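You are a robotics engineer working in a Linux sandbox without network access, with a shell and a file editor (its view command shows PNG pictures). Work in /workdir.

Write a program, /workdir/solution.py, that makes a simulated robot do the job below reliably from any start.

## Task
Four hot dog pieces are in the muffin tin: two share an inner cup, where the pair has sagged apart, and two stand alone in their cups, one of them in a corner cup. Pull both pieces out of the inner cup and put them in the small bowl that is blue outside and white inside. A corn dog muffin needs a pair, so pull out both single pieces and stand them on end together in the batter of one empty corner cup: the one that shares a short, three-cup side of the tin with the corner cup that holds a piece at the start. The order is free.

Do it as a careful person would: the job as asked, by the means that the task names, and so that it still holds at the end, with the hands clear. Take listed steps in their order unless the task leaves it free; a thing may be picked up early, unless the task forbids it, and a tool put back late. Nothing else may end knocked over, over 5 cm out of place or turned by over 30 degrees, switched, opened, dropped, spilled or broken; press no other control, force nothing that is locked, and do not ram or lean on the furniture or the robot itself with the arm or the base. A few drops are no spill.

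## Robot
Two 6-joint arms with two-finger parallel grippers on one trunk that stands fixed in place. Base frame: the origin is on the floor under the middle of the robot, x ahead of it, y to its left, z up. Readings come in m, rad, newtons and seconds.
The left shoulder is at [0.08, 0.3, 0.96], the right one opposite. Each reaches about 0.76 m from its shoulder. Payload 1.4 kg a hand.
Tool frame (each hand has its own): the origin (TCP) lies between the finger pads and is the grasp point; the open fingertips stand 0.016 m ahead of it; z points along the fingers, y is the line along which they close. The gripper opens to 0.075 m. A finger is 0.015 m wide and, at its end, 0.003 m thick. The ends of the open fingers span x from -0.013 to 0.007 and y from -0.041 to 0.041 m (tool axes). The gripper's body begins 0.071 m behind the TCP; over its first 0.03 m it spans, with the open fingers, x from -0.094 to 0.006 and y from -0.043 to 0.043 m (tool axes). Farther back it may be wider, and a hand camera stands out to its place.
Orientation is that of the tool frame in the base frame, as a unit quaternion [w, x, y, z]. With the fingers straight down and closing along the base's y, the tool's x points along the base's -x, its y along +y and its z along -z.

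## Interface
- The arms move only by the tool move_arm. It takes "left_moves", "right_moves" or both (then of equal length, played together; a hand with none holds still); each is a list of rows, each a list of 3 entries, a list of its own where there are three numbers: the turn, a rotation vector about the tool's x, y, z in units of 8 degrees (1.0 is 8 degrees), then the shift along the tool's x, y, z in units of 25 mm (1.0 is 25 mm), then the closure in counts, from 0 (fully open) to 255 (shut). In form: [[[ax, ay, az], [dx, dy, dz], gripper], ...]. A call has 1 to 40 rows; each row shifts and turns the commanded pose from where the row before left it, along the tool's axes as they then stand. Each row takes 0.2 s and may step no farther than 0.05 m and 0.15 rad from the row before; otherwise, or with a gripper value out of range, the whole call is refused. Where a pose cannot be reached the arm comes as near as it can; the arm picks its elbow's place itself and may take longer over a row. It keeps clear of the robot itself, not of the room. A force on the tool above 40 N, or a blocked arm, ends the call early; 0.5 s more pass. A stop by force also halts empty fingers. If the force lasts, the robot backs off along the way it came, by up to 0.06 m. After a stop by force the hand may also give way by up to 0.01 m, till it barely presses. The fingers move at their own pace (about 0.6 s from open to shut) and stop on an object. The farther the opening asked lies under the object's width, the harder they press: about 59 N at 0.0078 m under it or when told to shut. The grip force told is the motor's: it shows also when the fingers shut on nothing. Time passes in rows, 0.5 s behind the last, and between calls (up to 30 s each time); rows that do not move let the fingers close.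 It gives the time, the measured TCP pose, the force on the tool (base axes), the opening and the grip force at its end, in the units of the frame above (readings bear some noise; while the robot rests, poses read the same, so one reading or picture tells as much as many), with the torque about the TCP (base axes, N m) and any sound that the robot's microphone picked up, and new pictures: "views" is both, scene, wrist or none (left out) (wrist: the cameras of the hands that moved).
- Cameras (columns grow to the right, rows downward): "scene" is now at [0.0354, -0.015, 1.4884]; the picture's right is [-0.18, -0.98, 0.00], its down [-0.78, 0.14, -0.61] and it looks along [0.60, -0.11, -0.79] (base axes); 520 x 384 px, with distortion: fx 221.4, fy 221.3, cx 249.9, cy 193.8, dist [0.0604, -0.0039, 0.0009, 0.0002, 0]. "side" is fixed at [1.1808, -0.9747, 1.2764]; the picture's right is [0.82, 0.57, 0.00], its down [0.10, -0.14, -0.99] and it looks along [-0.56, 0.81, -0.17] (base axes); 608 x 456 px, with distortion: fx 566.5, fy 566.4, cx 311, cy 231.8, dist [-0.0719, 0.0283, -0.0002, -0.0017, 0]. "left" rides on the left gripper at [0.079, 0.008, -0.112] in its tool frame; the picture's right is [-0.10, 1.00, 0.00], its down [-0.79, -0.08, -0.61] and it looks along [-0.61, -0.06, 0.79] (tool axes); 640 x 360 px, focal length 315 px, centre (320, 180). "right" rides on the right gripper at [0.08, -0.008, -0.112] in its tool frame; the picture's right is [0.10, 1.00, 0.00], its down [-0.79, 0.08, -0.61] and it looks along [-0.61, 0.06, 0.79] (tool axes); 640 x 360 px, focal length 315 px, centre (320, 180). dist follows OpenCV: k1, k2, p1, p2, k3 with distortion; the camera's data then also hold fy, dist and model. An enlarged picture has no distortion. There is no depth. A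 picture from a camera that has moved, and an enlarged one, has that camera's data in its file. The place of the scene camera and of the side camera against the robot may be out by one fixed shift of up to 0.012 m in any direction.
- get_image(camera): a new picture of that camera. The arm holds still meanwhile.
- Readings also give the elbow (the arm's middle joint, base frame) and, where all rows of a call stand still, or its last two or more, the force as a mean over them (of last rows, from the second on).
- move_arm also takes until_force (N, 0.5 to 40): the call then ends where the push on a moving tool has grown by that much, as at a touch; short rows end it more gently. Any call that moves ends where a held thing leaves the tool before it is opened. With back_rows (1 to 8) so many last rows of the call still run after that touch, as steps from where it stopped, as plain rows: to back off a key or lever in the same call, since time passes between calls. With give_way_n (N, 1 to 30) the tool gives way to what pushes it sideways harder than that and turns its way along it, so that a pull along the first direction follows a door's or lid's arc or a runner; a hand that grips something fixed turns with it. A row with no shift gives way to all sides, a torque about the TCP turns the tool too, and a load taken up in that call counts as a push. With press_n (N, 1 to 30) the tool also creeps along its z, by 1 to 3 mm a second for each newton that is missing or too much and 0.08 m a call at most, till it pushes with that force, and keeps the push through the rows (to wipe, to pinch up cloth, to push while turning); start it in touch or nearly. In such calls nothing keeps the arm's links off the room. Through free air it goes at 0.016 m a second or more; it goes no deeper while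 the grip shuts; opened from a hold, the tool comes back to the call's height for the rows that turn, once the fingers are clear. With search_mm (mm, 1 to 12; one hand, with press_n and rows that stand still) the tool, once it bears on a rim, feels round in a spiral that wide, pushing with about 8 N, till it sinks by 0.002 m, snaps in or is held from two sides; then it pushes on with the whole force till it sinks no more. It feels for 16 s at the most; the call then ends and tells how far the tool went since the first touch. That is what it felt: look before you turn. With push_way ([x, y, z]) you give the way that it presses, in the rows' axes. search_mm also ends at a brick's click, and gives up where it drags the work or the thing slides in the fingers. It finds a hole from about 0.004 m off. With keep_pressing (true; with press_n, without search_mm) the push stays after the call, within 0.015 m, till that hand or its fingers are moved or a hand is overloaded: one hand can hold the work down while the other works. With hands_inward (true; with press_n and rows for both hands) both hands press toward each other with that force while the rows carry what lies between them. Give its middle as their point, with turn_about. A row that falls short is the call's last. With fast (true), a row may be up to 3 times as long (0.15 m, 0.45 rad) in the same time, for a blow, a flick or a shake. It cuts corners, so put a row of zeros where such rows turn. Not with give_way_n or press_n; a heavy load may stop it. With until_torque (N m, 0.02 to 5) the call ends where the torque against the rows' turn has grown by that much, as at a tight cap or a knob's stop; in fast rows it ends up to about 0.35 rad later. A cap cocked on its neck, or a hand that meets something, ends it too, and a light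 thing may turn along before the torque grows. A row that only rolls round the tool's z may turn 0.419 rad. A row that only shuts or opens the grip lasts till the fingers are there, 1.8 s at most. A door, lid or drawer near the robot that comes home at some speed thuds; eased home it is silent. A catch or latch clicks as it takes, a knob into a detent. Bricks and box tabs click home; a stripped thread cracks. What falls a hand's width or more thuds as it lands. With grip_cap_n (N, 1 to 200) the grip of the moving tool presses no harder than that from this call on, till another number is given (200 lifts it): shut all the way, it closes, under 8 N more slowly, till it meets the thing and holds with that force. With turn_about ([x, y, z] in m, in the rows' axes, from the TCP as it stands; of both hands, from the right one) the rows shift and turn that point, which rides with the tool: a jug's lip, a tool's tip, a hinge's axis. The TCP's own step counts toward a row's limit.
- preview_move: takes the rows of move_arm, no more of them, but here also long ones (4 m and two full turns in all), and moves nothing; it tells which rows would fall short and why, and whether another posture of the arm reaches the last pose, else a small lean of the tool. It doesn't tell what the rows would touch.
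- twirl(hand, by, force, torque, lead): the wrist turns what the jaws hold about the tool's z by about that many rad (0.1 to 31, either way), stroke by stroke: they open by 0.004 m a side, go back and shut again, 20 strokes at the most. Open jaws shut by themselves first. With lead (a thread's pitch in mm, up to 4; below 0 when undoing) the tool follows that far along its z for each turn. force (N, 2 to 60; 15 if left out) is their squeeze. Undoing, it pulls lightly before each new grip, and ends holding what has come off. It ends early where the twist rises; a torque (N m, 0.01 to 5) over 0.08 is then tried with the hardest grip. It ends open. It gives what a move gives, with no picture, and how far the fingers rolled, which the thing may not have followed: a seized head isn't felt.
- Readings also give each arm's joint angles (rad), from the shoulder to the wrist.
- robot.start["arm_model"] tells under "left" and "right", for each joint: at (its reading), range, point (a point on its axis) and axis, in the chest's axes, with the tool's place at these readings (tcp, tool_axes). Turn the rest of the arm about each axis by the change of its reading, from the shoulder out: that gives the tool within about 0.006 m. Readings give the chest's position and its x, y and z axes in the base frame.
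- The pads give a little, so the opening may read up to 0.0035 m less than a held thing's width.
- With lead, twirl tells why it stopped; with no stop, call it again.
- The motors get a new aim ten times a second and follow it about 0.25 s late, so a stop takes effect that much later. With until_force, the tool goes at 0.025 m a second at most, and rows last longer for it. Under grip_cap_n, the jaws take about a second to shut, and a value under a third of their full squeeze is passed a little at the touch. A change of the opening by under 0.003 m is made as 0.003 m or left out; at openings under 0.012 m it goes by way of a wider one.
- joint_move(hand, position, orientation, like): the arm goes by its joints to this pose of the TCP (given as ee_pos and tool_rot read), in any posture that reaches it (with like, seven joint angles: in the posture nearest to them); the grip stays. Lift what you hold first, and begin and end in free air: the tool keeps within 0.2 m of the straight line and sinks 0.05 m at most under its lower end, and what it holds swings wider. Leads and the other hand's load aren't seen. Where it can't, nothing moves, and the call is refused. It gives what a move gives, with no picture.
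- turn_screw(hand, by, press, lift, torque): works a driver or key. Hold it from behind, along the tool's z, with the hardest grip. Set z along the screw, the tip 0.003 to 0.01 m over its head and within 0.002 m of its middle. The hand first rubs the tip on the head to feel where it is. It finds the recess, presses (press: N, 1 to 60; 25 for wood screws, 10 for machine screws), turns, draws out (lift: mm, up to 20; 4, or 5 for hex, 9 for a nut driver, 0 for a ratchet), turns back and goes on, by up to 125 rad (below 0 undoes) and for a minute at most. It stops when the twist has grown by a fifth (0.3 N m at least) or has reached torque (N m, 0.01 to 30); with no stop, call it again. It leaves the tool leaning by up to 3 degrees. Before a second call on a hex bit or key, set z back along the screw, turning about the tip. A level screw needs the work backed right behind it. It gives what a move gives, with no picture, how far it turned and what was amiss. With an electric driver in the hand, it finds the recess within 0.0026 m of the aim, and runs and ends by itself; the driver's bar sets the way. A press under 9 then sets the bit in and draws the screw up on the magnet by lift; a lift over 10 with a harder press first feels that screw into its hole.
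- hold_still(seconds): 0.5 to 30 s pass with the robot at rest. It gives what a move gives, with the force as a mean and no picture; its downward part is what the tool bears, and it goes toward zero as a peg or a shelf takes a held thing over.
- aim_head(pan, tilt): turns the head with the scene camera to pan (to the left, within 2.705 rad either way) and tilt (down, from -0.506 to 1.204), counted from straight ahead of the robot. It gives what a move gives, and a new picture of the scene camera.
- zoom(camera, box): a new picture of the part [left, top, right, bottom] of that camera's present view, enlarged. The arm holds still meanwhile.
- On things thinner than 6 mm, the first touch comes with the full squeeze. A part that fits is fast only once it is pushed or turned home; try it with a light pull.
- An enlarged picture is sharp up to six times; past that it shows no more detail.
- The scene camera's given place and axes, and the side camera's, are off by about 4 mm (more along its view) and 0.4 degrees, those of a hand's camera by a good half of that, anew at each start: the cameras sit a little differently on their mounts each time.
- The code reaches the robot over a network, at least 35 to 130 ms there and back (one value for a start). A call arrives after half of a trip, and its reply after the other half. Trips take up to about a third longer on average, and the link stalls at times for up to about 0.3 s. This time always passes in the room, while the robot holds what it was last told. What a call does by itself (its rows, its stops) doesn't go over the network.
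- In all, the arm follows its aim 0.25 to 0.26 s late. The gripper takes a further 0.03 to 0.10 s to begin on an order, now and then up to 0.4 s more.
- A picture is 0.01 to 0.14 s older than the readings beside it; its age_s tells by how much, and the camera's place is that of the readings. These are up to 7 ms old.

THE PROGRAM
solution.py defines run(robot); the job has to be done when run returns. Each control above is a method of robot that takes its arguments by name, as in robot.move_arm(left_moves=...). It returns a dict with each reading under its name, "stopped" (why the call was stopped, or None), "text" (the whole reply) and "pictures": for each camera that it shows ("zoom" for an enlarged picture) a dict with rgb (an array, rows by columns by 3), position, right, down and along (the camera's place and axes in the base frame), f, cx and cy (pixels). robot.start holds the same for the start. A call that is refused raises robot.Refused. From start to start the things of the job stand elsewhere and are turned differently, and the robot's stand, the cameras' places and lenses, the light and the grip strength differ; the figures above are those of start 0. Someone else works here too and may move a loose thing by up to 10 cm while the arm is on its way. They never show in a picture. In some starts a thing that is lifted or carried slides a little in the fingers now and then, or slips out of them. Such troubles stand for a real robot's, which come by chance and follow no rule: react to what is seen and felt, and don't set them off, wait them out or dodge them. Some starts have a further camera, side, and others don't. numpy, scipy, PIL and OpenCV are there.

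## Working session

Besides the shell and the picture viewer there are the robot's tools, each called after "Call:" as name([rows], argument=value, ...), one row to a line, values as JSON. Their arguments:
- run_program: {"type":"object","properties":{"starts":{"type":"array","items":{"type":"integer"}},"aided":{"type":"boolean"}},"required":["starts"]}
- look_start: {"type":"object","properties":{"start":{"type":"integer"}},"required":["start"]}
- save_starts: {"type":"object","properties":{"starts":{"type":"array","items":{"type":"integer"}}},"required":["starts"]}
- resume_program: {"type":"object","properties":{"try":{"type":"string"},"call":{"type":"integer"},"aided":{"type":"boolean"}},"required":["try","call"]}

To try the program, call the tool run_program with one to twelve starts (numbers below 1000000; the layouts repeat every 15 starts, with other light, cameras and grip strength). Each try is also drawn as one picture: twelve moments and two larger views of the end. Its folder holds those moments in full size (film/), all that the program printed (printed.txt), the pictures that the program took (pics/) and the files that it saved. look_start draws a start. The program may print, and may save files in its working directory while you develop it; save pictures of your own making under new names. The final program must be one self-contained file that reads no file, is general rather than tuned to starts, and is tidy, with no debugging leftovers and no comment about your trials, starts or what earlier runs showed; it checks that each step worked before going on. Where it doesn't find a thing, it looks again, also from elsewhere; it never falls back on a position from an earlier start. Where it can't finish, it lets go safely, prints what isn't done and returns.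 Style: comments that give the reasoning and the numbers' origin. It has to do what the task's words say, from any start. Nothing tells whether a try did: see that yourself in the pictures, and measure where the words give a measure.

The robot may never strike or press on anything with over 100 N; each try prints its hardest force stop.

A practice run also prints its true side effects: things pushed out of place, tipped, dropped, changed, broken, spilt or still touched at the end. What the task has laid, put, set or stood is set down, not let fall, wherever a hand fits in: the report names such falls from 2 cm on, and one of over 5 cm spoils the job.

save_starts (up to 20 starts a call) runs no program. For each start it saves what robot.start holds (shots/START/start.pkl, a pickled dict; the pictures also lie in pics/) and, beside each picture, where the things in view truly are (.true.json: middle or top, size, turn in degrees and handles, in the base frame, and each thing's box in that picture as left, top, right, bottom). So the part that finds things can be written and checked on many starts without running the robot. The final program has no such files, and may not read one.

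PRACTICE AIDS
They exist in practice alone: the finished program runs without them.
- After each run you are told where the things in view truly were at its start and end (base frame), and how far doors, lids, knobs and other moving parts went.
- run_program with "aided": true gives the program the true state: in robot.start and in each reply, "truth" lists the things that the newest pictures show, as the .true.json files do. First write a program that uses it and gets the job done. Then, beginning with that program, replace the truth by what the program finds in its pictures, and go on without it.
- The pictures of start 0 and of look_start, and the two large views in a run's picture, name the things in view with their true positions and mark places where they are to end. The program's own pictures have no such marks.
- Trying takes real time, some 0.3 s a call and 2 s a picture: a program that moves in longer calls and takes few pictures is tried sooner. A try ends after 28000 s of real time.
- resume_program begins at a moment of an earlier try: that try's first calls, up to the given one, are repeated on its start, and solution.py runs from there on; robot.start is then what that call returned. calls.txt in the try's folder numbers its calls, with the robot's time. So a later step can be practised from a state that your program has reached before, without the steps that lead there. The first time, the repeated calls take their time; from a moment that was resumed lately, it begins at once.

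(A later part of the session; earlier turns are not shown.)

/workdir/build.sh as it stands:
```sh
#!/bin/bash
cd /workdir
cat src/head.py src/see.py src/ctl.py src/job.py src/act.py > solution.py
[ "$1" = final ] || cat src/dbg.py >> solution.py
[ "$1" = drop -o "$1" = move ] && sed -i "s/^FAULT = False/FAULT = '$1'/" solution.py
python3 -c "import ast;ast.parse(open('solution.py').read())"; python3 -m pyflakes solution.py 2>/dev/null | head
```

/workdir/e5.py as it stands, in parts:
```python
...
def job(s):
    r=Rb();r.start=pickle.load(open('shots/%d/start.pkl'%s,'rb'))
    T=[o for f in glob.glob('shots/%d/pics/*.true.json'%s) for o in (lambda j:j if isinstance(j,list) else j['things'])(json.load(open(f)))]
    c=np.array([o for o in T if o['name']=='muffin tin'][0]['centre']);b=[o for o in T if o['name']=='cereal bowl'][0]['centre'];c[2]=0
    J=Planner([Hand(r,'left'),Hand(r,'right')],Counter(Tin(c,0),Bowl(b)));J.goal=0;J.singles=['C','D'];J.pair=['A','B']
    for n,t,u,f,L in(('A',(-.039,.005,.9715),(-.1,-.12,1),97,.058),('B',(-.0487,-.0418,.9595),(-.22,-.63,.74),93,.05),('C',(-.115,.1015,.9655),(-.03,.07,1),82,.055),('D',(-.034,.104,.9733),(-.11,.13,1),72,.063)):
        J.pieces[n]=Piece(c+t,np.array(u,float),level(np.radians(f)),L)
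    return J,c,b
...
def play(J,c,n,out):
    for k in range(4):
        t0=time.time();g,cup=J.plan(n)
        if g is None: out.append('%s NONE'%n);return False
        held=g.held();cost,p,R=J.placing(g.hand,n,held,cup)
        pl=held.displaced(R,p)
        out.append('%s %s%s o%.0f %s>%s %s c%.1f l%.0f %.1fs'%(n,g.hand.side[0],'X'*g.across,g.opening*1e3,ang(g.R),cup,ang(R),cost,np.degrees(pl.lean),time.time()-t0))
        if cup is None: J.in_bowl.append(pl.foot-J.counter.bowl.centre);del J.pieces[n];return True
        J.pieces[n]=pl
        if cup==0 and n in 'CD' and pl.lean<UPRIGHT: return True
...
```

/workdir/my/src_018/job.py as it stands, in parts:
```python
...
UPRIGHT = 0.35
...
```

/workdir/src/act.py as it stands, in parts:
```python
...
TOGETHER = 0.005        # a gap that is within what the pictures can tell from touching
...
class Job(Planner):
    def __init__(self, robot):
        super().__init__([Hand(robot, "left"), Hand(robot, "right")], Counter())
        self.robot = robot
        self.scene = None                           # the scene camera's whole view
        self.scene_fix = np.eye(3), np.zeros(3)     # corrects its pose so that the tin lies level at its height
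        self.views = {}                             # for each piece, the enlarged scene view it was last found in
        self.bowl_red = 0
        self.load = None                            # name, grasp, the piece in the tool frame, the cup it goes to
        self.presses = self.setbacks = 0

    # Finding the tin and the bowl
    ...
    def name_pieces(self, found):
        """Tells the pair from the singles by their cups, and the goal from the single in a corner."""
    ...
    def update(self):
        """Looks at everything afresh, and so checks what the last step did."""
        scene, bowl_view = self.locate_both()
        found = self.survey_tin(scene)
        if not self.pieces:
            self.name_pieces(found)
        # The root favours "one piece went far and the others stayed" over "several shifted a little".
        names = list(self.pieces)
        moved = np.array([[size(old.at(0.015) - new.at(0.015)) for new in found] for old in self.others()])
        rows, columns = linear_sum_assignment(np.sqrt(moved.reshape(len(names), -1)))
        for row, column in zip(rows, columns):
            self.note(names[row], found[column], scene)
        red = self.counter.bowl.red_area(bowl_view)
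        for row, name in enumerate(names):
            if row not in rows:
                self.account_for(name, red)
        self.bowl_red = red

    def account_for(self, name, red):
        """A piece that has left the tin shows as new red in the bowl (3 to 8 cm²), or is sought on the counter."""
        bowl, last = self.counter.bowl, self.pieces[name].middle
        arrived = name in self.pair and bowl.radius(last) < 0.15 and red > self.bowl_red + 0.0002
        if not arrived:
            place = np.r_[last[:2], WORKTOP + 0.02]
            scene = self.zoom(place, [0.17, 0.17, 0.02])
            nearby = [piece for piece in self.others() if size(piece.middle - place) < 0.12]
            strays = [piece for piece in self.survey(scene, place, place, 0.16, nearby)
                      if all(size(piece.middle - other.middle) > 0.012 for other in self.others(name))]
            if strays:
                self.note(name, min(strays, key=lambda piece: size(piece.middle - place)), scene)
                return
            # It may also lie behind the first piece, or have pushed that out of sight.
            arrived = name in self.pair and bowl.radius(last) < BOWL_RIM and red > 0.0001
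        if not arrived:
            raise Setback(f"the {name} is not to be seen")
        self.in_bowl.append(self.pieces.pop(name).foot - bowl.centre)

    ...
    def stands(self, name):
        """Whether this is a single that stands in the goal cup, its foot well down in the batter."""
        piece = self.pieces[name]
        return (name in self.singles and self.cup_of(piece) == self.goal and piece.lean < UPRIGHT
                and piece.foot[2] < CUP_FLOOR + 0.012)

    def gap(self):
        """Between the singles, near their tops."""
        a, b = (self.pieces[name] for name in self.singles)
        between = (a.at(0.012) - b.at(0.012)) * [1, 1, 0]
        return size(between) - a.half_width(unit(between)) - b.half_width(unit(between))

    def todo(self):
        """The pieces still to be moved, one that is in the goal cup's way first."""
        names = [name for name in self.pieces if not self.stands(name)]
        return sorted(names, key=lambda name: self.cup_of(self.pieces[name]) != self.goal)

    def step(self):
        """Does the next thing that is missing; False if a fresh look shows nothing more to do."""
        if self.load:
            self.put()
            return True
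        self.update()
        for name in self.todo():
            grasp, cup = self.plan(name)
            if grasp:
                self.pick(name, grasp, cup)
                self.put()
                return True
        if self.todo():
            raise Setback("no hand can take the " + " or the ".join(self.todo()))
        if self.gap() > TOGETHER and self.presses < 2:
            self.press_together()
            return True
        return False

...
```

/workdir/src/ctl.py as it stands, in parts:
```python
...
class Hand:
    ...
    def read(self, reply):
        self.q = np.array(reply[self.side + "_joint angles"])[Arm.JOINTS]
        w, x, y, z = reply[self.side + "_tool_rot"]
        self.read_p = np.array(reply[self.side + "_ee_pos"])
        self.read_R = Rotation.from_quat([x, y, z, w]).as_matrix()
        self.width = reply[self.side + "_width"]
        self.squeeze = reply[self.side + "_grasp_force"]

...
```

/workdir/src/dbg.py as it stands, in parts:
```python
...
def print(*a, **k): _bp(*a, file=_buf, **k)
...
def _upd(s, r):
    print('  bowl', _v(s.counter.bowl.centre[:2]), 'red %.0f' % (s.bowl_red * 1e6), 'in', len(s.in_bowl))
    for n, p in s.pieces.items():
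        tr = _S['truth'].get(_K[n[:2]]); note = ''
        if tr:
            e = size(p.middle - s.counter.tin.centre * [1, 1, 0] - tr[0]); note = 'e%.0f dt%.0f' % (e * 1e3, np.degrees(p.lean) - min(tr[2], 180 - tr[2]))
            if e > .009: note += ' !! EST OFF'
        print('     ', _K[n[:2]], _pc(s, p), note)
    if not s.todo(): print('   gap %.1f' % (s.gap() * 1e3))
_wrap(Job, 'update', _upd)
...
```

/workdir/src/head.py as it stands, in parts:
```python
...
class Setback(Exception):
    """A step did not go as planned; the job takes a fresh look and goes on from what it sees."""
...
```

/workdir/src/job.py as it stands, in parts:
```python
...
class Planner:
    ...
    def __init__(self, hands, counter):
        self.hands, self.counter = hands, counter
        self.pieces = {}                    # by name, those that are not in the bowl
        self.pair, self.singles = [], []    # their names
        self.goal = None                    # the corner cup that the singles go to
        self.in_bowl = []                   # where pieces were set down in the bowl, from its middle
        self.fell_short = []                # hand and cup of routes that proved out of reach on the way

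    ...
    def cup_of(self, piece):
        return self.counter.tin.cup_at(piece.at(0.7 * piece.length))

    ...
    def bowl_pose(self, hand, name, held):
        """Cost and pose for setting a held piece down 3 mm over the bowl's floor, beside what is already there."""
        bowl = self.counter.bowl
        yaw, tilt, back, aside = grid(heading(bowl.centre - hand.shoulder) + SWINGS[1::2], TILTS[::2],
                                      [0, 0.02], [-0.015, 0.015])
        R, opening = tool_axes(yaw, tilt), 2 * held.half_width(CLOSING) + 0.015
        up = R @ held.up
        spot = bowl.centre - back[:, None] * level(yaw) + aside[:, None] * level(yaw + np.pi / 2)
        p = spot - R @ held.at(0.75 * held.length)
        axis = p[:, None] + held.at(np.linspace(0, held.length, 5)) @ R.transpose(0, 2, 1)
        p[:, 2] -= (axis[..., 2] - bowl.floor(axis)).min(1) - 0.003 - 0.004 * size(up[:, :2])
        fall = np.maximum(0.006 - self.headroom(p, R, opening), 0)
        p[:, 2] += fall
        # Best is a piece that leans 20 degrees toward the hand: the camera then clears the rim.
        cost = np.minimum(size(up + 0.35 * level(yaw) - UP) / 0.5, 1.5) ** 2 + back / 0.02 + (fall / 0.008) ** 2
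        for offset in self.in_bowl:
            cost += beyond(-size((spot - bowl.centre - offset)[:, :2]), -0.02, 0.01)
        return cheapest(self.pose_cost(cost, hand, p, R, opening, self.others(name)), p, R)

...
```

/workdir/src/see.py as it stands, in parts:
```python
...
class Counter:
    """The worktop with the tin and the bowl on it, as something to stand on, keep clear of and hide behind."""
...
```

```bash
cd /workdir && python3 - <<'E'
def sub(f,a,b):
    s=open(f).read(); assert s.count(a)==1,(f,a,s.count(a)); open(f,'w').write(s.replace(a,b))
f='src/job.py'
sub(f,'''        self.in_bowl = []                   # where pieces were set down in the bowl, from its middle
''','''        self.in_bowl = {}                   # by name, where they were set down in the bowl, from its middle
''')
sub(f,'for offset in self.in_bowl:','for offset in self.in_bowl.values():')
f='src/act.py'
sub(f,'''        self.presses = self.setbacks = 0
''','''        self.not_found = []                         # a piece's name for each search that was in vain
        self.presses = self.setbacks = 0
''')
sub(f,'''        if not self.pieces:
            self.name_pieces(found)''','''        if not self.pair:
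            self.name_pieces(found)''')
sub(f,'moved.reshape(len(names), -1)','moved.reshape(len(names), len(found))')
sub(f,'''        if not arrived:
            raise Setback(f"the {name} is not to be seen")
        self.in_bowl.append(self.pieces.pop(name).foot - bowl.centre)
''','''        if arrived:
            self.in_bowl[name] = self.pieces[name].foot - bowl.centre
        else:
            self.not_found.append(name)
            if self.not_found.count(name) < 3:      # after looks from all three sides, the job goes on without it
                raise Setback(f"the {name} is not to be seen")
        del self.pieces[name]
''')
sub(f,'''        piece = self.pieces[name]
        return (name in self.singles and self.cup_of(piece) == self.goal and piece.lean < UPRIGHT
''','''        piece = self.pieces.get(name)
        return (piece and name in self.singles and self.cup_of(piece) == self.goal and piece.lean < UPRIGHT
''')
sub(f,'''        if self.gap() > TOGETHER and self.presses < 2:''','''        if all(map(self.stands, self.singles)) and self.gap() > TOGETHER and self.presses < 2:''')
sub(f,'''        if not self.pieces:
            return ["the pieces were not found, and nothing was moved"]
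        missing = [f"the {name} is not in the bowl" if name in self.pair else
                   f"the {name} does not stand in the corner cup" for name in self.todo()]
''','''        if not self.pair:
            return ["the pieces were not found, and nothing was moved"]
        missing = [f"the {name} is not in the bowl" for name in self.pair if name not in self.in_bowl]
        missing += [f"the {name} does not stand in the corner cup" for name in self.singles if not self.stands(name)]
''')
sub('e5.py','J.in_bowl.append(pl.foot-J.counter.bowl.centre)','J.in_bowl[n]=pl.foot-J.counter.bowl.centre')
sub('src/dbg.py','if not s.todo(): print','if all(map(s.stands, s.singles)): print')
E
./build.sh move; awk 'length>120' src/{head,see,ctl,job,act}.py
```

```text
(no output)
```

Call:
run_program(starts=[15,17,19,20,21,22,23,24,25,26,27,29], aided=true)

```text
start 15: the program ran to its end; ended at 503 s after 301 calls; force stops 0; side effects: none; picture: runs/023_start15/film.png
truly, at the start (base frame, m): hot dog piece middle [0.699, 0.159, 0.943], turned 8.0 degrees; cereal bowl middle [0.604, -0.172, 0.944], turned -117.0 degrees; hot dog piece middle [0.689, 0.123, 0.942], turned 174.0 degrees; hot dog piece middle [0.618, 0.249, 0.941], turned 0.0 degrees; near row first muffin cup top [0.609, 0.063, 0.912], turned 0.0 degrees; hot dog piece middle [0.702, 0.251, 0.945], turned -14.0 degrees; muffin tin middle [0.735, 0.15, 0.925], turned 0.0 degrees
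truly, at the end (base frame, m): hot dog piece middle [0.622, -0.244, 0.923], turned -10.0 degrees; cereal bowl middle [0.626, -0.25, 0.944], turned -117.0 degrees; hot dog piece middle [0.64, -0.243, 0.942], turned 139.0 degrees; hot dog piece middle [0.609, 0.069, 0.94], turned 0.0 degrees; near row first muffin cup top [0.609, 0.063, 0.912], turned 0.0 degrees; hot dog piece middle [0.607, 0.057, 0.944], turned -1.0 degrees
   !! bowl moved at call 58 [0.3033, 0.4175, 1.0709] [0.5591, 0.0534, 1.0297]
Setback: the bowl is not where it was
Setback: the bowl is not where it was
Setback: the tin is not where it was
END calls 301 t 503.0 cpu 82 C[-126 -81 940] t6 D[-128 -93 944] t2

start 17: the program ran to its end; ended at 662 s after 394 calls; force stops 0; side effects: none; picture: runs/023_start17/film.png
truly, at the start (base frame, m): hot dog piece middle [0.684, 0.142, 0.943], turned 8.0 degrees; cereal bowl middle [0.624, -0.147, 0.944], turned -143.0 degrees; hot dog piece middle [0.674, 0.106, 0.942], turned 174.0 degrees; hot dog piece middle [0.603, 0.232, 0.941], turned 0.0 degrees; near row first muffin cup top [0.594, 0.046, 0.912], turned 0.0 degrees; hot dog piece middle [0.687, 0.234, 0.945], turned -14.0 degrees; muffin tin middle [0.72, 0.133, 0.925], turned 0.0 degrees
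truly, at the end (base frame, m): hot dog piece middle [0.617, -0.141, 0.923], turned 3.0 degrees; cereal bowl middle [0.624, -0.147, 0.944], turned -143.0 degrees; hot dog piece middle [0.642, -0.148, 0.923], turned -178.0 degrees; hot dog piece middle [0.586, 0.051, 0.94], turned -26.0 degrees; near row first muffin cup top [0.594, 0.046, 0.912], turned 0.0 degrees; hot dog piece middle [0.577, 0.036, 0.949], turned -26.0 degrees
Setback: the bowl is not where it was
Setback: the tin is not where it was
Setback: the tin is not where it was
END calls 394 t 662.5 cpu 115 C[-134 -82 940] t15 D[-143 -97 949] t17

start 19: the program ran to its end; ended at 380 s after 223 calls; force stops 0; side effects: none; picture: runs/023_start19/film.png
truly, at the start (base frame, m): hot dog piece middle [0.583, 0.059, 0.943], turned 8.0 degrees; cereal bowl middle [0.556, -0.256, 0.944], turned 30.0 degrees; hot dog piece middle [0.573, 0.023, 0.942], turned 174.0 degrees; hot dog piece middle [0.502, 0.149, 0.941], turned 0.0 degrees; near row first muffin cup top [0.493, -0.037, 0.912], turned 0.0 degrees; hot dog piece middle [0.586, 0.151, 0.945], turned -14.0 degrees; muffin tin middle [0.619, 0.05, 0.925], turned 0.0 degrees
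truly, at the end (base frame, m): hot dog piece middle [0.545, -0.269, 0.947], turned -34.0 degrees; cereal bowl middle [0.556, -0.256, 0.944], turned 30.0 degrees; hot dog piece middle [0.553, -0.24, 0.942], turned 178.0 degrees; hot dog piece middle [0.492, -0.029, 0.944], turned -9.0 degrees; near row first muffin cup top [0.493, -0.037, 0.912], turned 0.0 degrees; hot dog piece middle [0.491, -0.043, 0.944], turned -11.0 degrees
Setback: the tin is not where it was
Setback: the bowl is not where it was
Setback: the tin is not where it was
END calls 223 t 379.6 cpu 61 C[-127 -79 944] t11 D[-128 -93 944] t6

start 20: the program ran to its end; ended at 487 s after 302 calls; force stops 0; side effects: none; picture: runs/023_start20/film.png
truly, at the start (base frame, m): hot dog piece middle [0.634, 0.102, 0.943], turned 8.0 degrees; cereal bowl middle [0.594, -0.211, 0.944], turned -52.0 degrees; hot dog piece middle [0.624, 0.066, 0.942], turned 174.0 degrees; hot dog piece middle [0.553, 0.192, 0.941], turned 0.0 degrees; near row first muffin cup top [0.544, 0.006, 0.912], turned 0.0 degrees; hot dog piece middle [0.637, 0.194, 0.945], turned -14.0 degrees; muffin tin middle [0.67, 0.093, 0.925], turned 0.0 degrees
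truly, at the end (base frame, m): hot dog piece middle [0.598, -0.205, 0.922], turned -80.0 degrees; cereal bowl middle [0.594, -0.211, 0.944], turned -52.0 degrees; hot dog piece middle [0.595, -0.227, 0.923], turned 95.0 degrees; hot dog piece middle [0.542, 0.01, 0.944], turned -16.0 degrees; near row first muffin cup top [0.544, 0.006, 0.912], turned 0.0 degrees; hot dog piece middle [0.539, -0.004, 0.95], turned -18.0 degrees
Setback: the tin is not where it was
Setback: the bowl is not where it was
Setback: the tin is not where it was
END calls 302 t 486.7 cpu 79 C[-128 -83 944] t12 D[-131 -97 950] t5

start 21: the program ran to its end; ended at 565 s after 329 calls; force stops 0; side effects: none; picture: runs/023_start21/film.png
truly, at the start (base frame, m): hot dog piece middle [0.589, 0.109, 0.943], turned 8.0 degrees; cereal bowl middle [0.655, -0.218, 0.944], turned 15.0 degrees; hot dog piece middle [0.579, 0.073, 0.942], turned 174.0 degrees; hot dog piece middle [0.508, 0.199, 0.941], turned 0.0 degrees; near row first muffin cup top [0.499, 0.013, 0.912], turned 0.0 degrees; hot dog piece middle [0.592, 0.201, 0.945], turned -14.0 degrees; muffin tin middle [0.625, 0.1, 0.925], turned 0.0 degrees
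truly, at the end (base frame, m): hot dog piece middle [0.655, -0.212, 0.923], turned -63.0 degrees; cereal bowl middle [0.655, -0.218, 0.944], turned 15.0 degrees; hot dog piece middle [0.654, -0.236, 0.942], turned 153.0 degrees; hot dog piece middle [0.495, 0.014, 0.94], turned -2.0 degrees; near row first muffin cup top [0.499, 0.013, 0.912], turned 0.0 degrees; hot dog piece middle [0.496, 0.003, 0.948], turned -5.0 degrees
Setback: the tin is not where it was
Setback: the tin is not where it was
END calls 329 t 564.8 cpu 118 C[-130 -87 940] t7 D[-129 -98 948] t6

start 22: the program ran to its end; ended at 488 s after 285 calls; force stops 0; side effects: none; picture: runs/023_start22/film.png
truly, at the start (base frame, m): hot dog piece middle [0.684, 0.198, 0.943], turned 8.0 degrees; cereal bowl middle [0.676, -0.149, 0.944], turned -35.0 degrees; hot dog piece middle [0.674, 0.162, 0.942], turned 174.0 degrees; hot dog piece middle [0.603, 0.288, 0.941], turned 0.0 degrees; near row first muffin cup top [0.594, 0.102, 0.912], turned 0.0 degrees; hot dog piece middle [0.687, 0.29, 0.945], turned -14.0 degrees; muffin tin middle [0.72, 0.189, 0.925], turned 0.0 degrees
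truly, at the end (base frame, m): hot dog piece middle [0.682, -0.16, 0.947], turned 29.0 degrees; cereal bowl middle [0.676, -0.149, 0.944], turned -35.0 degrees; hot dog piece middle [0.672, -0.136, 0.942], turned -167.0 degrees; hot dog piece middle [0.595, 0.102, 0.94], turned -12.0 degrees; near row first muffin cup top [0.594, 0.102, 0.912], turned 0.0 degrees; hot dog piece middle [0.595, 0.089, 0.945], turned -11.0 degrees
Setback: the bowl is not where it was
Setback: the tin is not where it was
Setback: the tin is not where it was
END calls 285 t 488.0 cpu 83 C[-125 -87 940] t9 D[-125 -100 945] t2

start 23: the program ran to its end; ended at 488 s after 296 calls; force stops 0; side effects: none; picture: runs/023_start23/film.png
truly, at the start (base frame, m): hot dog piece middle [0.634, 0.09, 0.943], turned 8.0 degrees; cereal bowl middle [0.591, -0.232, 0.944], turned 3.0 degrees; hot dog piece middle [0.624, 0.054, 0.942], turned 174.0 degrees; hot dog piece middle [0.553, 0.18, 0.941], turned 0.0 degrees; near row first muffin cup top [0.544, -0.006, 0.912], turned 0.0 degrees; hot dog piece middle [0.637, 0.182, 0.945], turned -14.0 degrees; muffin tin middle [0.67, 0.081, 0.925], turned 0.0 degrees
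truly, at the end (base frame, m): hot dog piece middle [0.595, -0.241, 0.947], turned -2.0 degrees; cereal bowl middle [0.591, -0.232, 0.944], turned 3.0 degrees; hot dog piece middle [0.599, -0.228, 0.943], turned 144.0 degrees; hot dog piece middle [0.542, -0.003, 0.94], turned -4.0 degrees; near row first muffin cup top [0.544, -0.006, 0.912], turned 0.0 degrees; hot dog piece middle [0.541, -0.017, 0.948], turned -8.0 degrees
Setback: the bowl is not where it was
Setback: the tin is not where it was
Setback: the tin is not where it was
END calls 296 t 488.1 cpu 69 C[-128 -84 940] t6 D[-129 -98 948] t3

start 24: the program ran to its end; ended at 464 s after 285 calls; force stops 0; side effects: none; picture: runs/023_start24/film.png
truly, at the start (base frame, m): hot dog piece middle [0.634, 0.052, 0.943], turned 8.0 degrees; cereal bowl middle [0.568, -0.251, 0.944], turned -22.0 degrees; hot dog piece middle [0.624, 0.016, 0.942], turned 174.0 degrees; hot dog piece middle [0.553, 0.142, 0.941], turned 0.0 degrees; near row first muffin cup top [0.544, -0.044, 0.912], turned 0.0 degrees; hot dog piece middle [0.637, 0.144, 0.945], turned -14.0 degrees; muffin tin middle [0.67, 0.043, 0.925], turned 0.0 degrees
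truly, at the end (base frame, m): hot dog piece middle [0.57, -0.254, 0.923], turned 168.0 degrees; cereal bowl middle [0.568, -0.251, 0.944], turned -22.0 degrees; hot dog piece middle [0.539, -0.247, 0.929], turned 43.0 degrees; hot dog piece middle [0.544, -0.04, 0.941], turned -17.0 degrees; near row first muffin cup top [0.544, -0.044, 0.912], turned 0.0 degrees; hot dog piece middle [0.541, -0.051, 0.945], turned -18.0 degrees
Setback: the tin is not where it was
Setback: the tin is not where it was
END calls 285 t 464.0 cpu 75 C[-126 -83 941] t4 D[-129 -94 945] t3

start 25: the program ran to its end; ended at 401 s after 244 calls; force stops 0; side effects: none; picture: runs/023_start25/film.png
truly, at the start (base frame, m): hot dog piece middle [0.634, -0.047, 0.943], turned 8.0 degrees; cereal bowl middle [0.536, -0.358, 0.944], turned -176.0 degrees; hot dog piece middle [0.624, -0.083, 0.942], turned 174.0 degrees; hot dog piece middle [0.553, 0.043, 0.941], turned 0.0 degrees; near row first muffin cup top [0.544, -0.143, 0.912], turned 0.0 degrees; hot dog piece middle [0.637, 0.045, 0.945], turned -14.0 degrees; muffin tin middle [0.67, -0.056, 0.925], turned 0.0 degrees
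truly, at the end (base frame, m): hot dog piece middle [0.535, -0.378, 0.947], turned -2.0 degrees; cereal bowl middle [0.536, -0.358, 0.944], turned -175.0 degrees; hot dog piece middle [0.546, -0.35, 0.942], turned 130.0 degrees; hot dog piece middle [0.54, -0.137, 0.941], turned 4.0 degrees; near row first muffin cup top [0.544, -0.143, 0.912], turned 0.0 degrees; hot dog piece middle [0.54, -0.149, 0.947], turned -2.0 degrees
Setback: the tin is not where it was
Setback: the tin is not where it was
END calls 244 t 401.2 cpu 64 C[-130 -81 941] t7 D[-130 -93 947] t8

start 26: the program ran to its end; ended at 466 s after 286 calls; force stops 0; side effects: none; picture: runs/023_start26/film.png
truly, at the start (base frame, m): hot dog piece middle [0.634, 0.157, 0.943], turned 8.0 degrees; cereal bowl middle [0.599, -0.207, 0.944], turned -166.0 degrees; hot dog piece middle [0.624, 0.121, 0.942], turned 174.0 degrees; hot dog piece middle [0.553, 0.247, 0.941], turned 0.0 degrees; near row first muffin cup top [0.544, 0.061, 0.912], turned 0.0 degrees; hot dog piece middle [0.637, 0.249, 0.945], turned -14.0 degrees; muffin tin middle [0.67, 0.148, 0.925], turned 0.0 degrees
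truly, at the end (base frame, m): hot dog piece middle [0.603, -0.192, 0.947], turned -11.0 degrees; cereal bowl middle [0.599, -0.207, 0.944], turned -165.0 degrees; hot dog piece middle [0.602, -0.219, 0.923], turned -132.0 degrees; hot dog piece middle [0.543, 0.062, 0.942], turned -4.0 degrees; near row first muffin cup top [0.544, 0.061, 0.912], turned 0.0 degrees; hot dog piece middle [0.543, 0.048, 0.944], turned -3.0 degrees
Setback: the tin is not where it was
Setback: the bowl is not where it was
Setback: the tin is not where it was
END calls 286 t 466.0 cpu 76 C[-127 -86 942] t10 D[-127 -100 944] t2

start 27: the program ran to its end; ended at 488 s after 280 calls; force stops 0; side effects: none; picture: runs/023_start27/film.png
truly, at the start (base frame, m): hot dog piece middle [0.634, -0.088, 0.943], turned 8.0 degrees; cereal bowl middle [0.627, -0.399, 0.944], turned 121.0 degrees; hot dog piece middle [0.624, -0.124, 0.942], turned 174.0 degrees; hot dog piece middle [0.553, 0.002, 0.941], turned 0.0 degrees; near row first muffin cup top [0.544, -0.184, 0.912], turned 0.0 degrees; hot dog piece middle [0.637, 0.004, 0.945], turned -14.0 degrees; muffin tin middle [0.67, -0.097, 0.925], turned 0.0 degrees
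truly, at the end (base frame, m): hot dog piece middle [0.631, -0.419, 0.947], turned 45.0 degrees; cereal bowl middle [0.627, -0.399, 0.944], turned 121.0 degrees; hot dog piece middle [0.614, -0.404, 0.942], turned 142.0 degrees; hot dog piece middle [0.542, -0.178, 0.942], turned -1.0 degrees; near row first muffin cup top [0.544, -0.184, 0.912], turned 0.0 degrees; hot dog piece middle [0.542, -0.191, 0.948], turned -1.0 degrees
Setback: the tin is not where it was
Setback: the sagging piece of the pair is not to be seen
Setback: the sagging piece of the pair is not to be seen
Setback: the tin is not where it was
Not done: the sagging piece of the pair is not in the bowl
END calls 280 t 487.8 cpu 89 C[-128 -82 942] t6 D[-128 -95 948] t6

start 29: the program ran to its end; ended at 437 s after 266 calls; force stops 0; side effects: none; picture: runs/023_start29/film.png
truly, at the start (base frame, m): hot dog piece middle [0.586, 0.109, 0.943], turned 8.0 degrees; cereal bowl middle [0.616, -0.196, 0.944], turned -3.0 degrees; hot dog piece middle [0.576, 0.073, 0.942], turned 174.0 degrees; hot dog piece middle [0.505, 0.199, 0.941], turned 0.0 degrees; near row first muffin cup top [0.496, 0.013, 0.912], turned 0.0 degrees; hot dog piece middle [0.589, 0.201, 0.945], turned -14.0 degrees; muffin tin middle [0.622, 0.1, 0.925], turned 0.0 degrees
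truly, at the end (base frame, m): hot dog piece middle [0.602, -0.207, 0.947], turned -34.0 degrees; cereal bowl middle [0.616, -0.196, 0.944], turned -3.0 degrees; hot dog piece middle [0.622, -0.207, 0.923], turned 173.0 degrees; hot dog piece middle [0.493, 0.019, 0.941], turned -3.0 degrees; near row first muffin cup top [0.496, 0.013, 0.912], turned 0.0 degrees; hot dog piece middle [0.493, 0.005, 0.944], turned -4.0 degrees
Setback: the tin is not where it was
Setback: the bowl is not where it was
Setback: the tin is not where it was
END calls 266 t 437.2 cpu 74 C[-129 -82 941] t8 D[-129 -96 944] t6
```

```bash
cd /workdir; grep -h "    row" runs/023_*/log.txt | awk '{print $2,$3,int($5)}' | sort | uniq -c | sort -k2,2 -k3,3 -k4,4n; grep -E "    row .* True" runs/023_*/log.txt | cut -c1-90 | uniq -c | head -40; grep -E "bowl|PICK|Setback|survey|STALE" runs/023_start27/log.txt | cut -c1-110
```

```text
      2 520 False 1
    126 520 False 2
      1 520 True -5
     12 520 True -4
      2 520 True -3
      2 520 True -2
     63 640 False 0
    278 640 False 1
     32 640 False 2
      1 640 True -5
      8 640 True -4
     12 640 True -3
     18 640 True -2
     10 640 True -1
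      5 640 True 0
      3 runs/023_start15/log.txt:    row 640 True margin -1.1 usual 0.14 cups 11.0
      1 runs/023_start15/log.txt:    row 520 True margin -2.4 usual 0.34 cups 12.0
      3 runs/023_start17/log.txt:    row 640 True margin -2.1 usual 0.26 cups 8.8
      1 runs/023_start17/log.txt:    row 520 True margin -2.3 usual 0.26 cups 12.0
      1 runs/023_start17/log.txt:    row 640 True margin -0.7 usual 0.19 cups 4.2
      1 runs/023_start17/log.txt:    row 640 True margin -5.1 usual 0.02 cups 4.4
      1 runs/023_start17/log.txt:    row 640 True margin -0.7 usual 0.19 cups 4.2
      1 runs/023_start17/log.txt:    row 520 True margin -3.2 usual 0.32 cups 12.0
      1 runs/023_start19/log.txt:    row 640 True margin -2.3 usual 0.28 cups 7.8
      1 runs/023_start19/log.txt:    row 640 True margin -2.3 usual 0.29 cups 7.7
      1 runs/023_start19/log.txt:    row 640 True margin -2.2 usual 0.28 cups 7.7
      1 runs/023_start19/log.txt:    row 520 True margin -4.9 usual 0.29 cups 12.0
      2 runs/023_start20/log.txt:    row 640 True margin -2.7 usual 0.22 cups 8.2
      1 runs/023_start20/log.txt:    row 640 True margin -2.6 usual 0.22 cups 8.2
      1 runs/023_start20/log.txt:    row 520 True margin -4.2 usual 0.28 cups 12.0
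      1 runs/023_start20/log.txt:    row 640 True margin -2.7 usual 0.24 cups 8.3
      2 runs/023_start20/log.txt:    row 640 True margin -2.8 usual 0.24 cups 8.4
      1 runs/023_start20/log.txt:    row 520 True margin -4.2 usual 0.29 cups 12.0
      3 runs/023_start21/log.txt:    row 640 True margin -4.7 usual 0.17 cups 9.2
      1 runs/023_start21/log.txt:    row 520 True margin -4.6 usual 0.29 cups 12.0
      3 runs/023_start21/log.txt:    row 640 True margin -1.1 usual 0.29 cups 8.9
      1 runs/023_start21/log.txt:    row 520 True margin -4.5 usual 0.30 cups 12.0
      1 runs/023_start22/log.txt:    row 640 True margin -4.6 usual 0.11 cups 12.0
      1 runs/023_start22/log.txt:    row 640 True margin -1.7 usual -0.06 cups 11.7
      1 runs/023_start22/log.txt:    row 640 True margin -4.9 usual 0.11 cups 12.0
      2 runs/023_start22/log.txt:    row 640 True margin -3.1 usual 0.25 cups 8.1
      1 runs/023_start22/log.txt:    row 640 True margin -3.1 usual 0.26 cups 8.1
      1 runs/023_start22/log.txt:    row 520 True margin -4.7 usual 0.27 cups 12.0
      3 runs/023_start23/log.txt:    row 640 True margin -3.0 usual 0.22 cups 9.3
      1 runs/023_start23/log.txt:    row 520 True margin -4.4 usual 0.31 cups 12.0
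      3 runs/023_start24/log.txt:    row 640 True margin -3.3 usual 0.13 cups 10.7
      1 runs/023_start24/log.txt:    row 520 True margin -4.3 usual 0.26 cups 12.0
      1 runs/023_start24/log.txt:    row 640 True margin -0.9 usual 0.29 cups 8.8
      2 runs/023_start24/log.txt:    row 640 True margin -0.8 usual 0.29 cups 8.8
      1 runs/023_start24/log.txt:    row 520 True margin -3.3 usual 0.29 cups 12.0
      1 runs/023_start25/log.txt:    row 640 True margin -4.4 usual 0.22 cups 9.7
      1 runs/023_start25/log.txt:    row 640 True margin -4.8 usual 0.20 cups 9.7
      1 runs/023_start25/log.txt:    row 640 True margin -4.4 usual 0.22 cups 9.7
      1 runs/023_start25/log.txt:    row 520 True margin -4.2 usual 0.28 cups 12.0
      2 runs/023_start26/log.txt:    row 640 True margin -2.7 usual 0.21 cups 10.8
 survey 1 #20 t=32 found 4
  bowl [625 -403] red 0 in 0
PICK #20 right A -> None [-40 9 962] 5/48 open 42 
 survey 2 #55 t=100 found 3
  bowl [626 -404] red 1163 in 1
PICK #55 right B -> None [-47 -14 959] -14/48 open 75 
   !! STALE bowl [-24 6 0]
 survey 3 #101 t=168 found 2
 survey 4 #109 t=182 found 1
  bowl [625 -403] red 1163 in 1
PICK #109 right C -> 0 [-121 99 961] 2/43 open 35 
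 survey 5 #142 t=240 found 2
 survey 6 #151 t=255 found 2
  bowl [625 -404] red 1166 in 1
   !! STALE pick [20 -40 0]
PICK #151 left D -> 2 [-36 105 964] -37/63 open 38 
Setback: the tin is not where it was
 survey 7 #163 t=289 found 2
 survey 8 #171 t=302 found 0
Setback: the sagging piece of the pair is not to be seen
 survey 9 #179 t=317 found 2
 survey 10 #187 t=333 found 0
Setback: the sagging piece of the pair is not to be seen
 survey 11 #195 t=348 found 2
 survey 12 #204 t=362 found 2
  bowl [625 -404] red 1169 in 1
PICK #204 right D -> 0 [-36 99 964] 13/52 open 40 
   !! STALE put [5 -25 0]
Setback: the tin is not where it was
 survey 13 #247 t=435 found 2
 survey 14 #255 t=449 found 0
  bowl [625 -404] red 1169 in 1
 survey 15 #280 t=488 found 2
  bowl [625 -404] red 1163 in 1
Not done: the sagging piece of the pair is not in the bowl
```

```bash
cd /workdir && for s in 17 21; do echo "=== $s"; grep -E "PICK|PUT|PRESS|!!|Setback|grip|gap|END" runs/023_start$s/log.txt | cut -c1-110; done
```

```text
=== 17
PICK #21 left A -> 0 [-40 10 962] 0/50 open 42 
   grip w 8.8 F 4.4
PUT #36 w 8.8 F 4.3
PICK #57 right A -> None [-126 -95 964] 10/52 open 38 
   grip w 8.8 F 3.9
   !! STALE bowl [-9 44 0]
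PUT #70 w 8.8 F 4.0
Setback: the bowl is not where it was
PUT #76 w 8.8 F 4.5
   !! STALE pick [-8 100 0]
PICK #97 left B -> 0 [-47 -14 958] -10/43 open 75 
Setback: the tin is not where it was
PICK #112 left B -> 0 [-47 -14 958] -12/48 open 75 
   grip w 8.8 F 3.4
PUT #129 w 8.8 F 2.6
PICK #152 right B -> None [-132 -94 959] 10/52 open 37 
   grip w 8.7 F 3.6
PUT #167 w 8.7 F 3.4
PICK #193 left C -> 0 [-122 99 961] 0/50 open 37 
   grip w 8.7 F 4.5
PUT #206 w 8.7 F 4.9
PICK #230 left D -> 0 [-36 100 964] -13/50 open 42 
   grip w 8.8 F 4.1
   !! STALE put [63 -30 -0]
PUT #244 w 8.8 F 4.0
Setback: the tin is not where it was
PUT #252 w 8.8 F 4.2
   gap 13.5
PRESS #272
PICK #296 left C -> 2 [-115 -105 959] -27/40 open 34 
   grip w 8.4 F 8.1
PUT #314 w 8.4 F 7.9
PICK #338 left C -> 0 [-104 86 963] -1/32 open 34 
   grip w 8.7 F 3.7
PUT #350 w 8.7 F 3.5
   gap 9.1
PRESS #371
   gap 0.6
END calls 394 t 662.5 cpu 115 C[-134 -82 940] t15 D[-143 -97 949] t17
=== 21
PICK #20 left A -> 0 [-40 11 962] -5/35 open 43 
   grip w 8.8 F 3.9
PUT #34 w 8.7 F 3.6
PICK #60 right A -> None [-128 -91 963] -3/35 open 35 
   grip w 8.7 F 3.6
PUT #74 w 8.7 F 3.9
PICK #94 left B -> 0 [-47 -14 959] -9/35 open 75 
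   grip w 8.5 F 6.1
PUT #113 w 8.5 F 5.6
   !! STALE pick [6 -85 0]
PICK #139 right B -> None [-129 -90 959] 4/28 open 40 
Setback: the tin is not where it was
PICK #153 right B -> None [-129 -90 958] -2/32 open 38 
   grip w 8.5 F 5.5
   !! STALE bowl [85 -8 -0]
PUT #166 w 8.5 F 5.6
PICK #190 right B -> None [-129 -87 954] -2/35 open 38 
   grip w 8.5 F 5.5
PUT #203 w 8.5 F 6.2
PICK #225 left C -> 0 [-121 97 961] -4/43 open 40 
   grip w 8.7 F 4.2
   !! STALE put [-85 -8 0]
PUT #238 w 8.7 F 3.9
Setback: the tin is not where it was
PUT #246 w 8.7 F 4.1
PICK #269 left D -> 0 [-36 101 965] -10/45 open 39 
   grip w 8.8 F 4.4
PUT #282 w 8.8 F 4.3
   gap 13.6
PRESS #305
   gap 0.3
END calls 329 t 564.8 cpu 118 C[-130 -87 940] t7 D[-129 -98 948] t6
```

```bash
cd /workdir && grep -vE "    row|reg |jaws|^      >" runs/023_start27/log.txt | sed -n '16,62p' | cut -c1-120; python3 e7.py runs/023_start27/sv04.pkl B 0.13
```

```text
      B mid[-42 -27 941] lean 39>-117 f83 L50 e4 dt-6
      C mid[-114 100 939] lean 9>-171 f93 L54 e4 dt4
      D mid[-30 100 943] lean 13>148 f70 L63 e4 dt3
PICK #55 right B -> None [-47 -14 959] -14/48 open 75 
   fit close 0.95 moved [0 1 0] mid[-42 -26 941] lean 39>-117 f83 L50
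   at#68 [-47 -14 962] -14/48 err [-1 1 1] q4 0.79
   grip w 8.8 F 4.5
   !! STALE bowl [-24 6 0]
PUT #75 w 8.8 F 4.5
   fit hand 0.81 moved [-0 0 -1] mid[-122 -300 1033] lean 13>-162 f110 L50
   at#88 [-82 -305 960] -40/50 err [-1 -1 -1] q4 1.25
 survey 3 #101 t=168 found 2
 survey 4 #109 t=182 found 1
  bowl [625 -403] red 1163 in 1
      B mid[44 -281 924] lean 37>166 f67 L50 e105 dt37 !! EST OFF
      C mid[-114 99 939] lean 8>175 f93 L54 e3 dt3
      D mid[-31 99 943] lean 13>143 f70 L63 e3 dt3
PICK #109 right C -> 0 [-121 99 961] 2/43 open 35 
   fit close 0.91 moved [-0 1 -0] mid[-114 100 939] lean 8>177 f92 L54
   at#117 [-121 100 961] 2/43 err [-0 -0 0] q4 0.83
   grip w 8.8 F 3.7
PUT #122 w 8.8 F 3.9
   fit hand 0.79 moved [-0 0 -1] mid[-136 -81 1025] lean 0>30 f88 L55
   at#129 [-129 -77 963] -2/35 err [-0 -0 1] q4 1.29
 survey 5 #142 t=240 found 2
 survey 6 #151 t=255 found 2
  bowl [625 -404] red 1166 in 1
      B mid[41 -284 926] lean 19>-163 f52 L50 e101 dt19 !! EST OFF
      C mid[-128 -78 942] lean 7>-9 f86 L54 e2 dt1
      D mid[-30 100 942] lean 12>146 f71 L63 e4 dt2
   !! STALE pick [20 -40 0]
PICK #151 left D -> 2 [-36 105 964] -37/63 open 38 
Setback: the tin is not where it was
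 survey 7 #163 t=289 found 2
 survey 8 #171 t=302 found 0
Setback: the sagging piece of the pair is not to be seen
 survey 9 #179 t=317 found 2
 survey 10 #187 t=333 found 0
Setback: the sagging piece of the pair is not to be seen
 survey 11 #195 t=348 found 2
 survey 12 #204 t=362 found 2
  bowl [625 -404] red 1169 in 1
      B mid[40 -276 926] lean 19>-144 f48 L50 e102 dt19 !! EST OFF
      C mid[-128 -78 942] lean 9>-11 f86 L54 e1 dt3
      D mid[-30 100 942] lean 13>146 f71 L63 e5 dt3
PICK #204 right D -> 0 [-36 99 964] 13/52 open 40 
   fit close 0.92 moved [0 -0 0] mid[-29 100 943] lean 13>146 f71 L63
mid[  46 -282  921] lean 37>166 f67 L57
{'A': (array([ -39., -322.,  947.]), 45.0, 0), 'B': (array([ -56., -307.,  942.]), 142.0, 0), 'C': (array([-117.,   99.,  941.]), 0.0, 5), 'D': (array([-33., 101., 945.]), -14.0, 10)}
```

View /workdir/my/o.png

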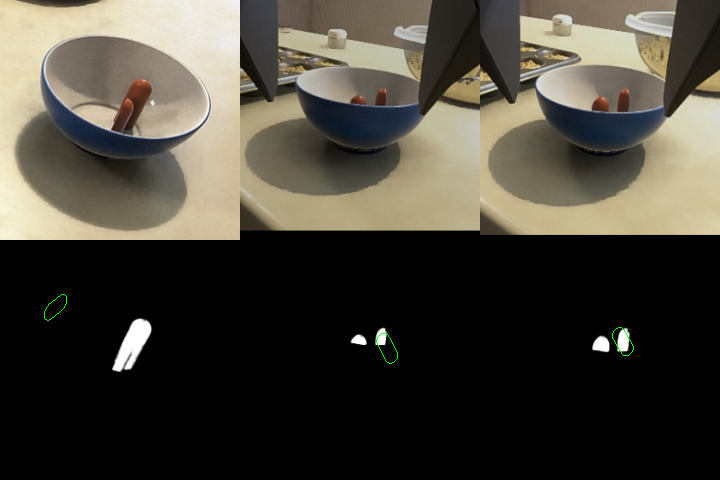

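```bash
cd /workdir && grep -vE "    row|reg |jaws|^  bowl" runs/023_start17/log.txt | awk '/PUT #252/{p=1} p' | cut -c1-120
```

```text
PUT #252 w 8.8 F 4.2
      > D [-147 -91 1015] y -18.0 t 2 [0.983, 1.047]
      > D [-144 -93 1029] y -18.0 t 4 [0.997, 1.061]
   fit hand 0.89 moved [-0 -1 0] mid[-139 -94 1024] lean 6>167 f71 L64
      > D [-133 -103 1030] y -18.0 t 6 [0.997, 1.062]
      > D [-137 -102 973] y -17.0 t 1 [0.941, 1.005]
      > D [-138 -102 979] y -17.0 t 1 [0.947, 1.01]
      > D [-135 -102 952] y -17.0 t 2 [0.92, 0.984]
      > D [-135 -102 949] y -18.0 t 3 [0.917, 0.981]
   at#259 [-131 -99 968] -18/37 err [-0 -0 -0] q4 0.65
 survey 8 #272 t=456 found 2
      C mid[-125 -82 948] lean 14>-14 f89 L55 e2 dt4
      D mid[-138 -104 948] lean 3>8 f68 L64 e2 dt0
   gap 13.5
PRESS #272
   at#280 [-131 -92 962] -34/38 err [0 1 0] q4 0.79
      > C [-116 -96 940] y 4.0 t 58 [0.917, 0.964]
      > D [-134 -100 949] y -19.0 t 8 [0.916, 0.981]
 survey 9 #296 t=496 found 2
      C mid[-120 -95 942] lean 63>-53 f66 L55 e5 dt5
      D mid[-132 -101 946] lean 13>30 f10 L64 e3 dt1
PICK #296 left C -> 2 [-115 -105 959] -27/40 open 34 
   fit close 0.92 moved [0 -0 0] mid[-120 -95 942] lean 63>-52 f67 L55
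   at#309 [-115 -105 959] -27/40 err [-0 1 3] q4 0.70
      > C [-121 -99 939] y -18.0 t 54 [0.915, 0.964]
      > D [-138 -101 949] y -18.0 t 3 [0.917, 0.981]
      > C [-119 -96 938] y -26.0 t 51 [0.914, 0.963]
      > D [-139 -95 949] y -20.0 t 16 [0.916, 0.982]
   grip w 8.4 F 8.1
      > C [-122 -95 962] y -26.0 t 51 [0.937, 0.986]
      > D [-143 -97 949] y -16.0 t 16 [0.915, 0.982]
      > C [-118 -98 1029] y -26.0 t 42 [1.002, 1.056]
PUT #314 w 8.4 F 7.9
      > C [-117 78 1024] y -1.0 t 31 [0.996, 1.053]
   fit hand 0.89 moved [-1 -0 -2] mid[-115 81 1022] lean 39>-2 f88 L56
      > C [-111 83 1026] y -1.0 t 29 [0.997, 1.054]
      > C [-111 87 964] y -1.0 t 30 [0.936, 0.993]
      > C [-112 87 955] y -1.0 t 29 [0.927, 0.984]
      > C [-110 87 948] y -1.0 t 29 [0.919, 0.977]
      > C [-109 86 941] y -1.0 t 29 [0.912, 0.969]
   at#324 [-107 87 960] -1/63 err [1 -1 2] q4 1.82
 survey 10 #338 t=567 found 2
      C mid[-110 86 941] lean 35>-1 f93 L55 e2 dt5
      D mid[-144 -101 948] lean 13>139 f169 L64 e4 dt-4
PICK #338 left C -> 0 [-104 86 963] -1/32 open 34 
   fit close 0.89 moved [0 1 -0] mid[-110 87 940] lean 35>-1 f92 L55
   at#345 [-103 87 963] -1/32 err [-2 0 -1] q4 0.83
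      > C [-108 82 940] y -1.0 t 32 [0.912, 0.969]
   grip w 8.7 F 3.7
      > C [-111 83 968] y -1.0 t 32 [0.94, 0.996]
      > C [-108 83 1023] y -2.0 t 26 [0.994, 1.052]
PUT #350 w 8.7 F 3.5
      > C [-134 -77 1036] y -26.0 t 2 [1.008, 1.063]
      > C [-139 -74 1021] y -26.0 t 3 [0.993, 1.049]
   fit hand 0.88 moved [-0 -1 1] mid[-145 -73 1021] lean 5>-9 f64 L55
      > C [-131 -78 1026] y -26.0 t 2 [0.998, 1.054]
      > C [-131 -78 966] y -26.0 t 2 [0.939, 0.994]
      > C [-131 -77 956] y -26.0 t 2 [0.928, 0.983]
      > C [-130 -78 949] y -26.0 t 2 [0.921, 0.977]
      > C [-129 -79 942] y -26.0 t 2 [0.915, 0.97]
      > C [-130 -79 939] y -27.0 t 1 [0.912, 0.967]
   at#358 [-140 -72 961] -26/63 err [-0 0 -0] q4 1.75
 survey 11 #371 t=624 found 2
      C mid[-129 -81 941] lean 9>142 f67 L55 e4 dt7
      D mid[-146 -97 946] lean 7>137 f174 L64 e4 dt-10
   gap 9.1
PRESS #371
   at#378 [-141 -86 962] -49/38 err [-2 1 1] q4 0.84
      > C [-134 -81 940] y -26.0 t 14 [0.912, 0.968]
 survey 12 #394 t=662 found 2
      C mid[-132 -85 939] lean 16>-164 f65 L55 e4 dt1
      D mid[-144 -97 946] lean 7>140 f2 L64 e3 dt-10
   gap 0.6
Done.
END calls 394 t 662.5 cpu 115 C[-134 -82 940] t15 D[-143 -97 949] t17
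```

```bash
cd /workdir && cat > e16.py <<'E'
import re,glob,sys,collections
rows=[]
for f in sorted(sum([glob.glob('runs/%s_*/log.txt'%r) for r in sys.argv[1:]],[])):
    last={};name=None;st=0
    for l in open(f):
        m=re.match(r'\s+> ([ABCD]) \[(\S+) (\S+) (\S+)\] y (\S+) t (\S+) \[(\S+), (\S+)\]',l)
        if m: last[m[1]]=[float(x) for x in m.groups()[1:]]
        m=re.match(r'PICK #\d+ (\w+) (\w) -> (\w+)',l)
        if m: hand,name,cup=m.groups();st=0
        if l.startswith('PUT'): st=1
        m=re.match(r'\s+fit hand (\S+) .*mid\[(\S+) (\S+) (\S+)\]',l)
        if m: ez=float(m[4])-last[name][2];t0=last[name][4]
        m=re.match(r'\s+at#\d+ .* err \[(\S+) (\S+) (\S+)\] q4 (\S+)',l)
        if m and st==1:
            st=0
            if cup!='None' and last[name][4]<25: rows.append((round(last[name][5]*1e3-912),ez,float(m[3]),last[name][4],t0,float(m[4]),name,f[5:-8]))
print(sorted(collections.Counter(r[0] for r in rows).items()))
import numpy as np
a=np.array([r[:6] for r in rows]);print('est z err mean/std',a[:,1].mean(),a[:,1].std(),'ctl',a[:,2].mean(),a[:,2].std())
for lo,hi in((-9,-3),(-2,-1),(0,1),(2,9)):
    q=a[(a[:,1]>=lo)&(a[:,1]<=hi)];print(lo,hi,len(q),'foot',q[:,0].mean().round(1),'tilt',q[:,3].mean().round(1),'tilt before',q[:,4].mean().round(1))
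for r in rows:
    if r[0]>=6: print(r)
E
python3 e16.py 017 021 022 023
```

```text
[(0, 30), (1, 21), (2, 25), (3, 21), (4, 15), (5, 10), (6, 3), (7, 4), (8, 2), (9, 2), (11, 1)]
est z err mean/std -1.1044776119402986 2.1380303975486545 ctl 1.0597014925373134 1.3030457663114714
-9 -3 28 foot 4.4 tilt 4.4 tilt before 3.6
-2 -1 60 foot 2.6 tilt 3.8 tilt before 3.0
0 1 29 foot 1.5 tilt 2.8 tilt before 2.6
2 9 17 foot 0.8 tilt 3.1 tilt before 3.3
(9, -4.0, 2.0, 4.0, 1.0, 0.86, 'D', '017_start10')
(6, -3.0, 1.0, 2.0, 2.0, 0.93, 'D', '021_start11')
(8, -3.0, 0.0, 1.0, 6.0, 0.75, 'D', '021_start2')
(7, -2.0, 1.0, 2.0, 2.0, 0.92, 'D', '021_start28')
(11, -3.0, 7.0, 3.0, 1.0, 0.85, 'D', '021_start8')
(8, -7.0, 1.0, 1.0, 4.0, 0.7, 'D', '022_start2')
(6, -1.0, 2.0, 4.0, 1.0, 0.88, 'A', '022_start5')
(7, -5.0, 3.0, 3.0, 0.0, 0.86, 'D', '022_start8')
(9, -5.0, 1.0, 8.0, 6.0, 0.82, 'C', '023_start17')
(6, -1.0, 1.0, 9.0, 7.0, 0.89, 'C', '023_start19')
(7, -4.0, 2.0, 3.0, 2.0, 0.96, 'D', '023_start20')
(7, -2.0, 1.0, 2.0, 2.0, 0.79, 'D', '023_start23')
```

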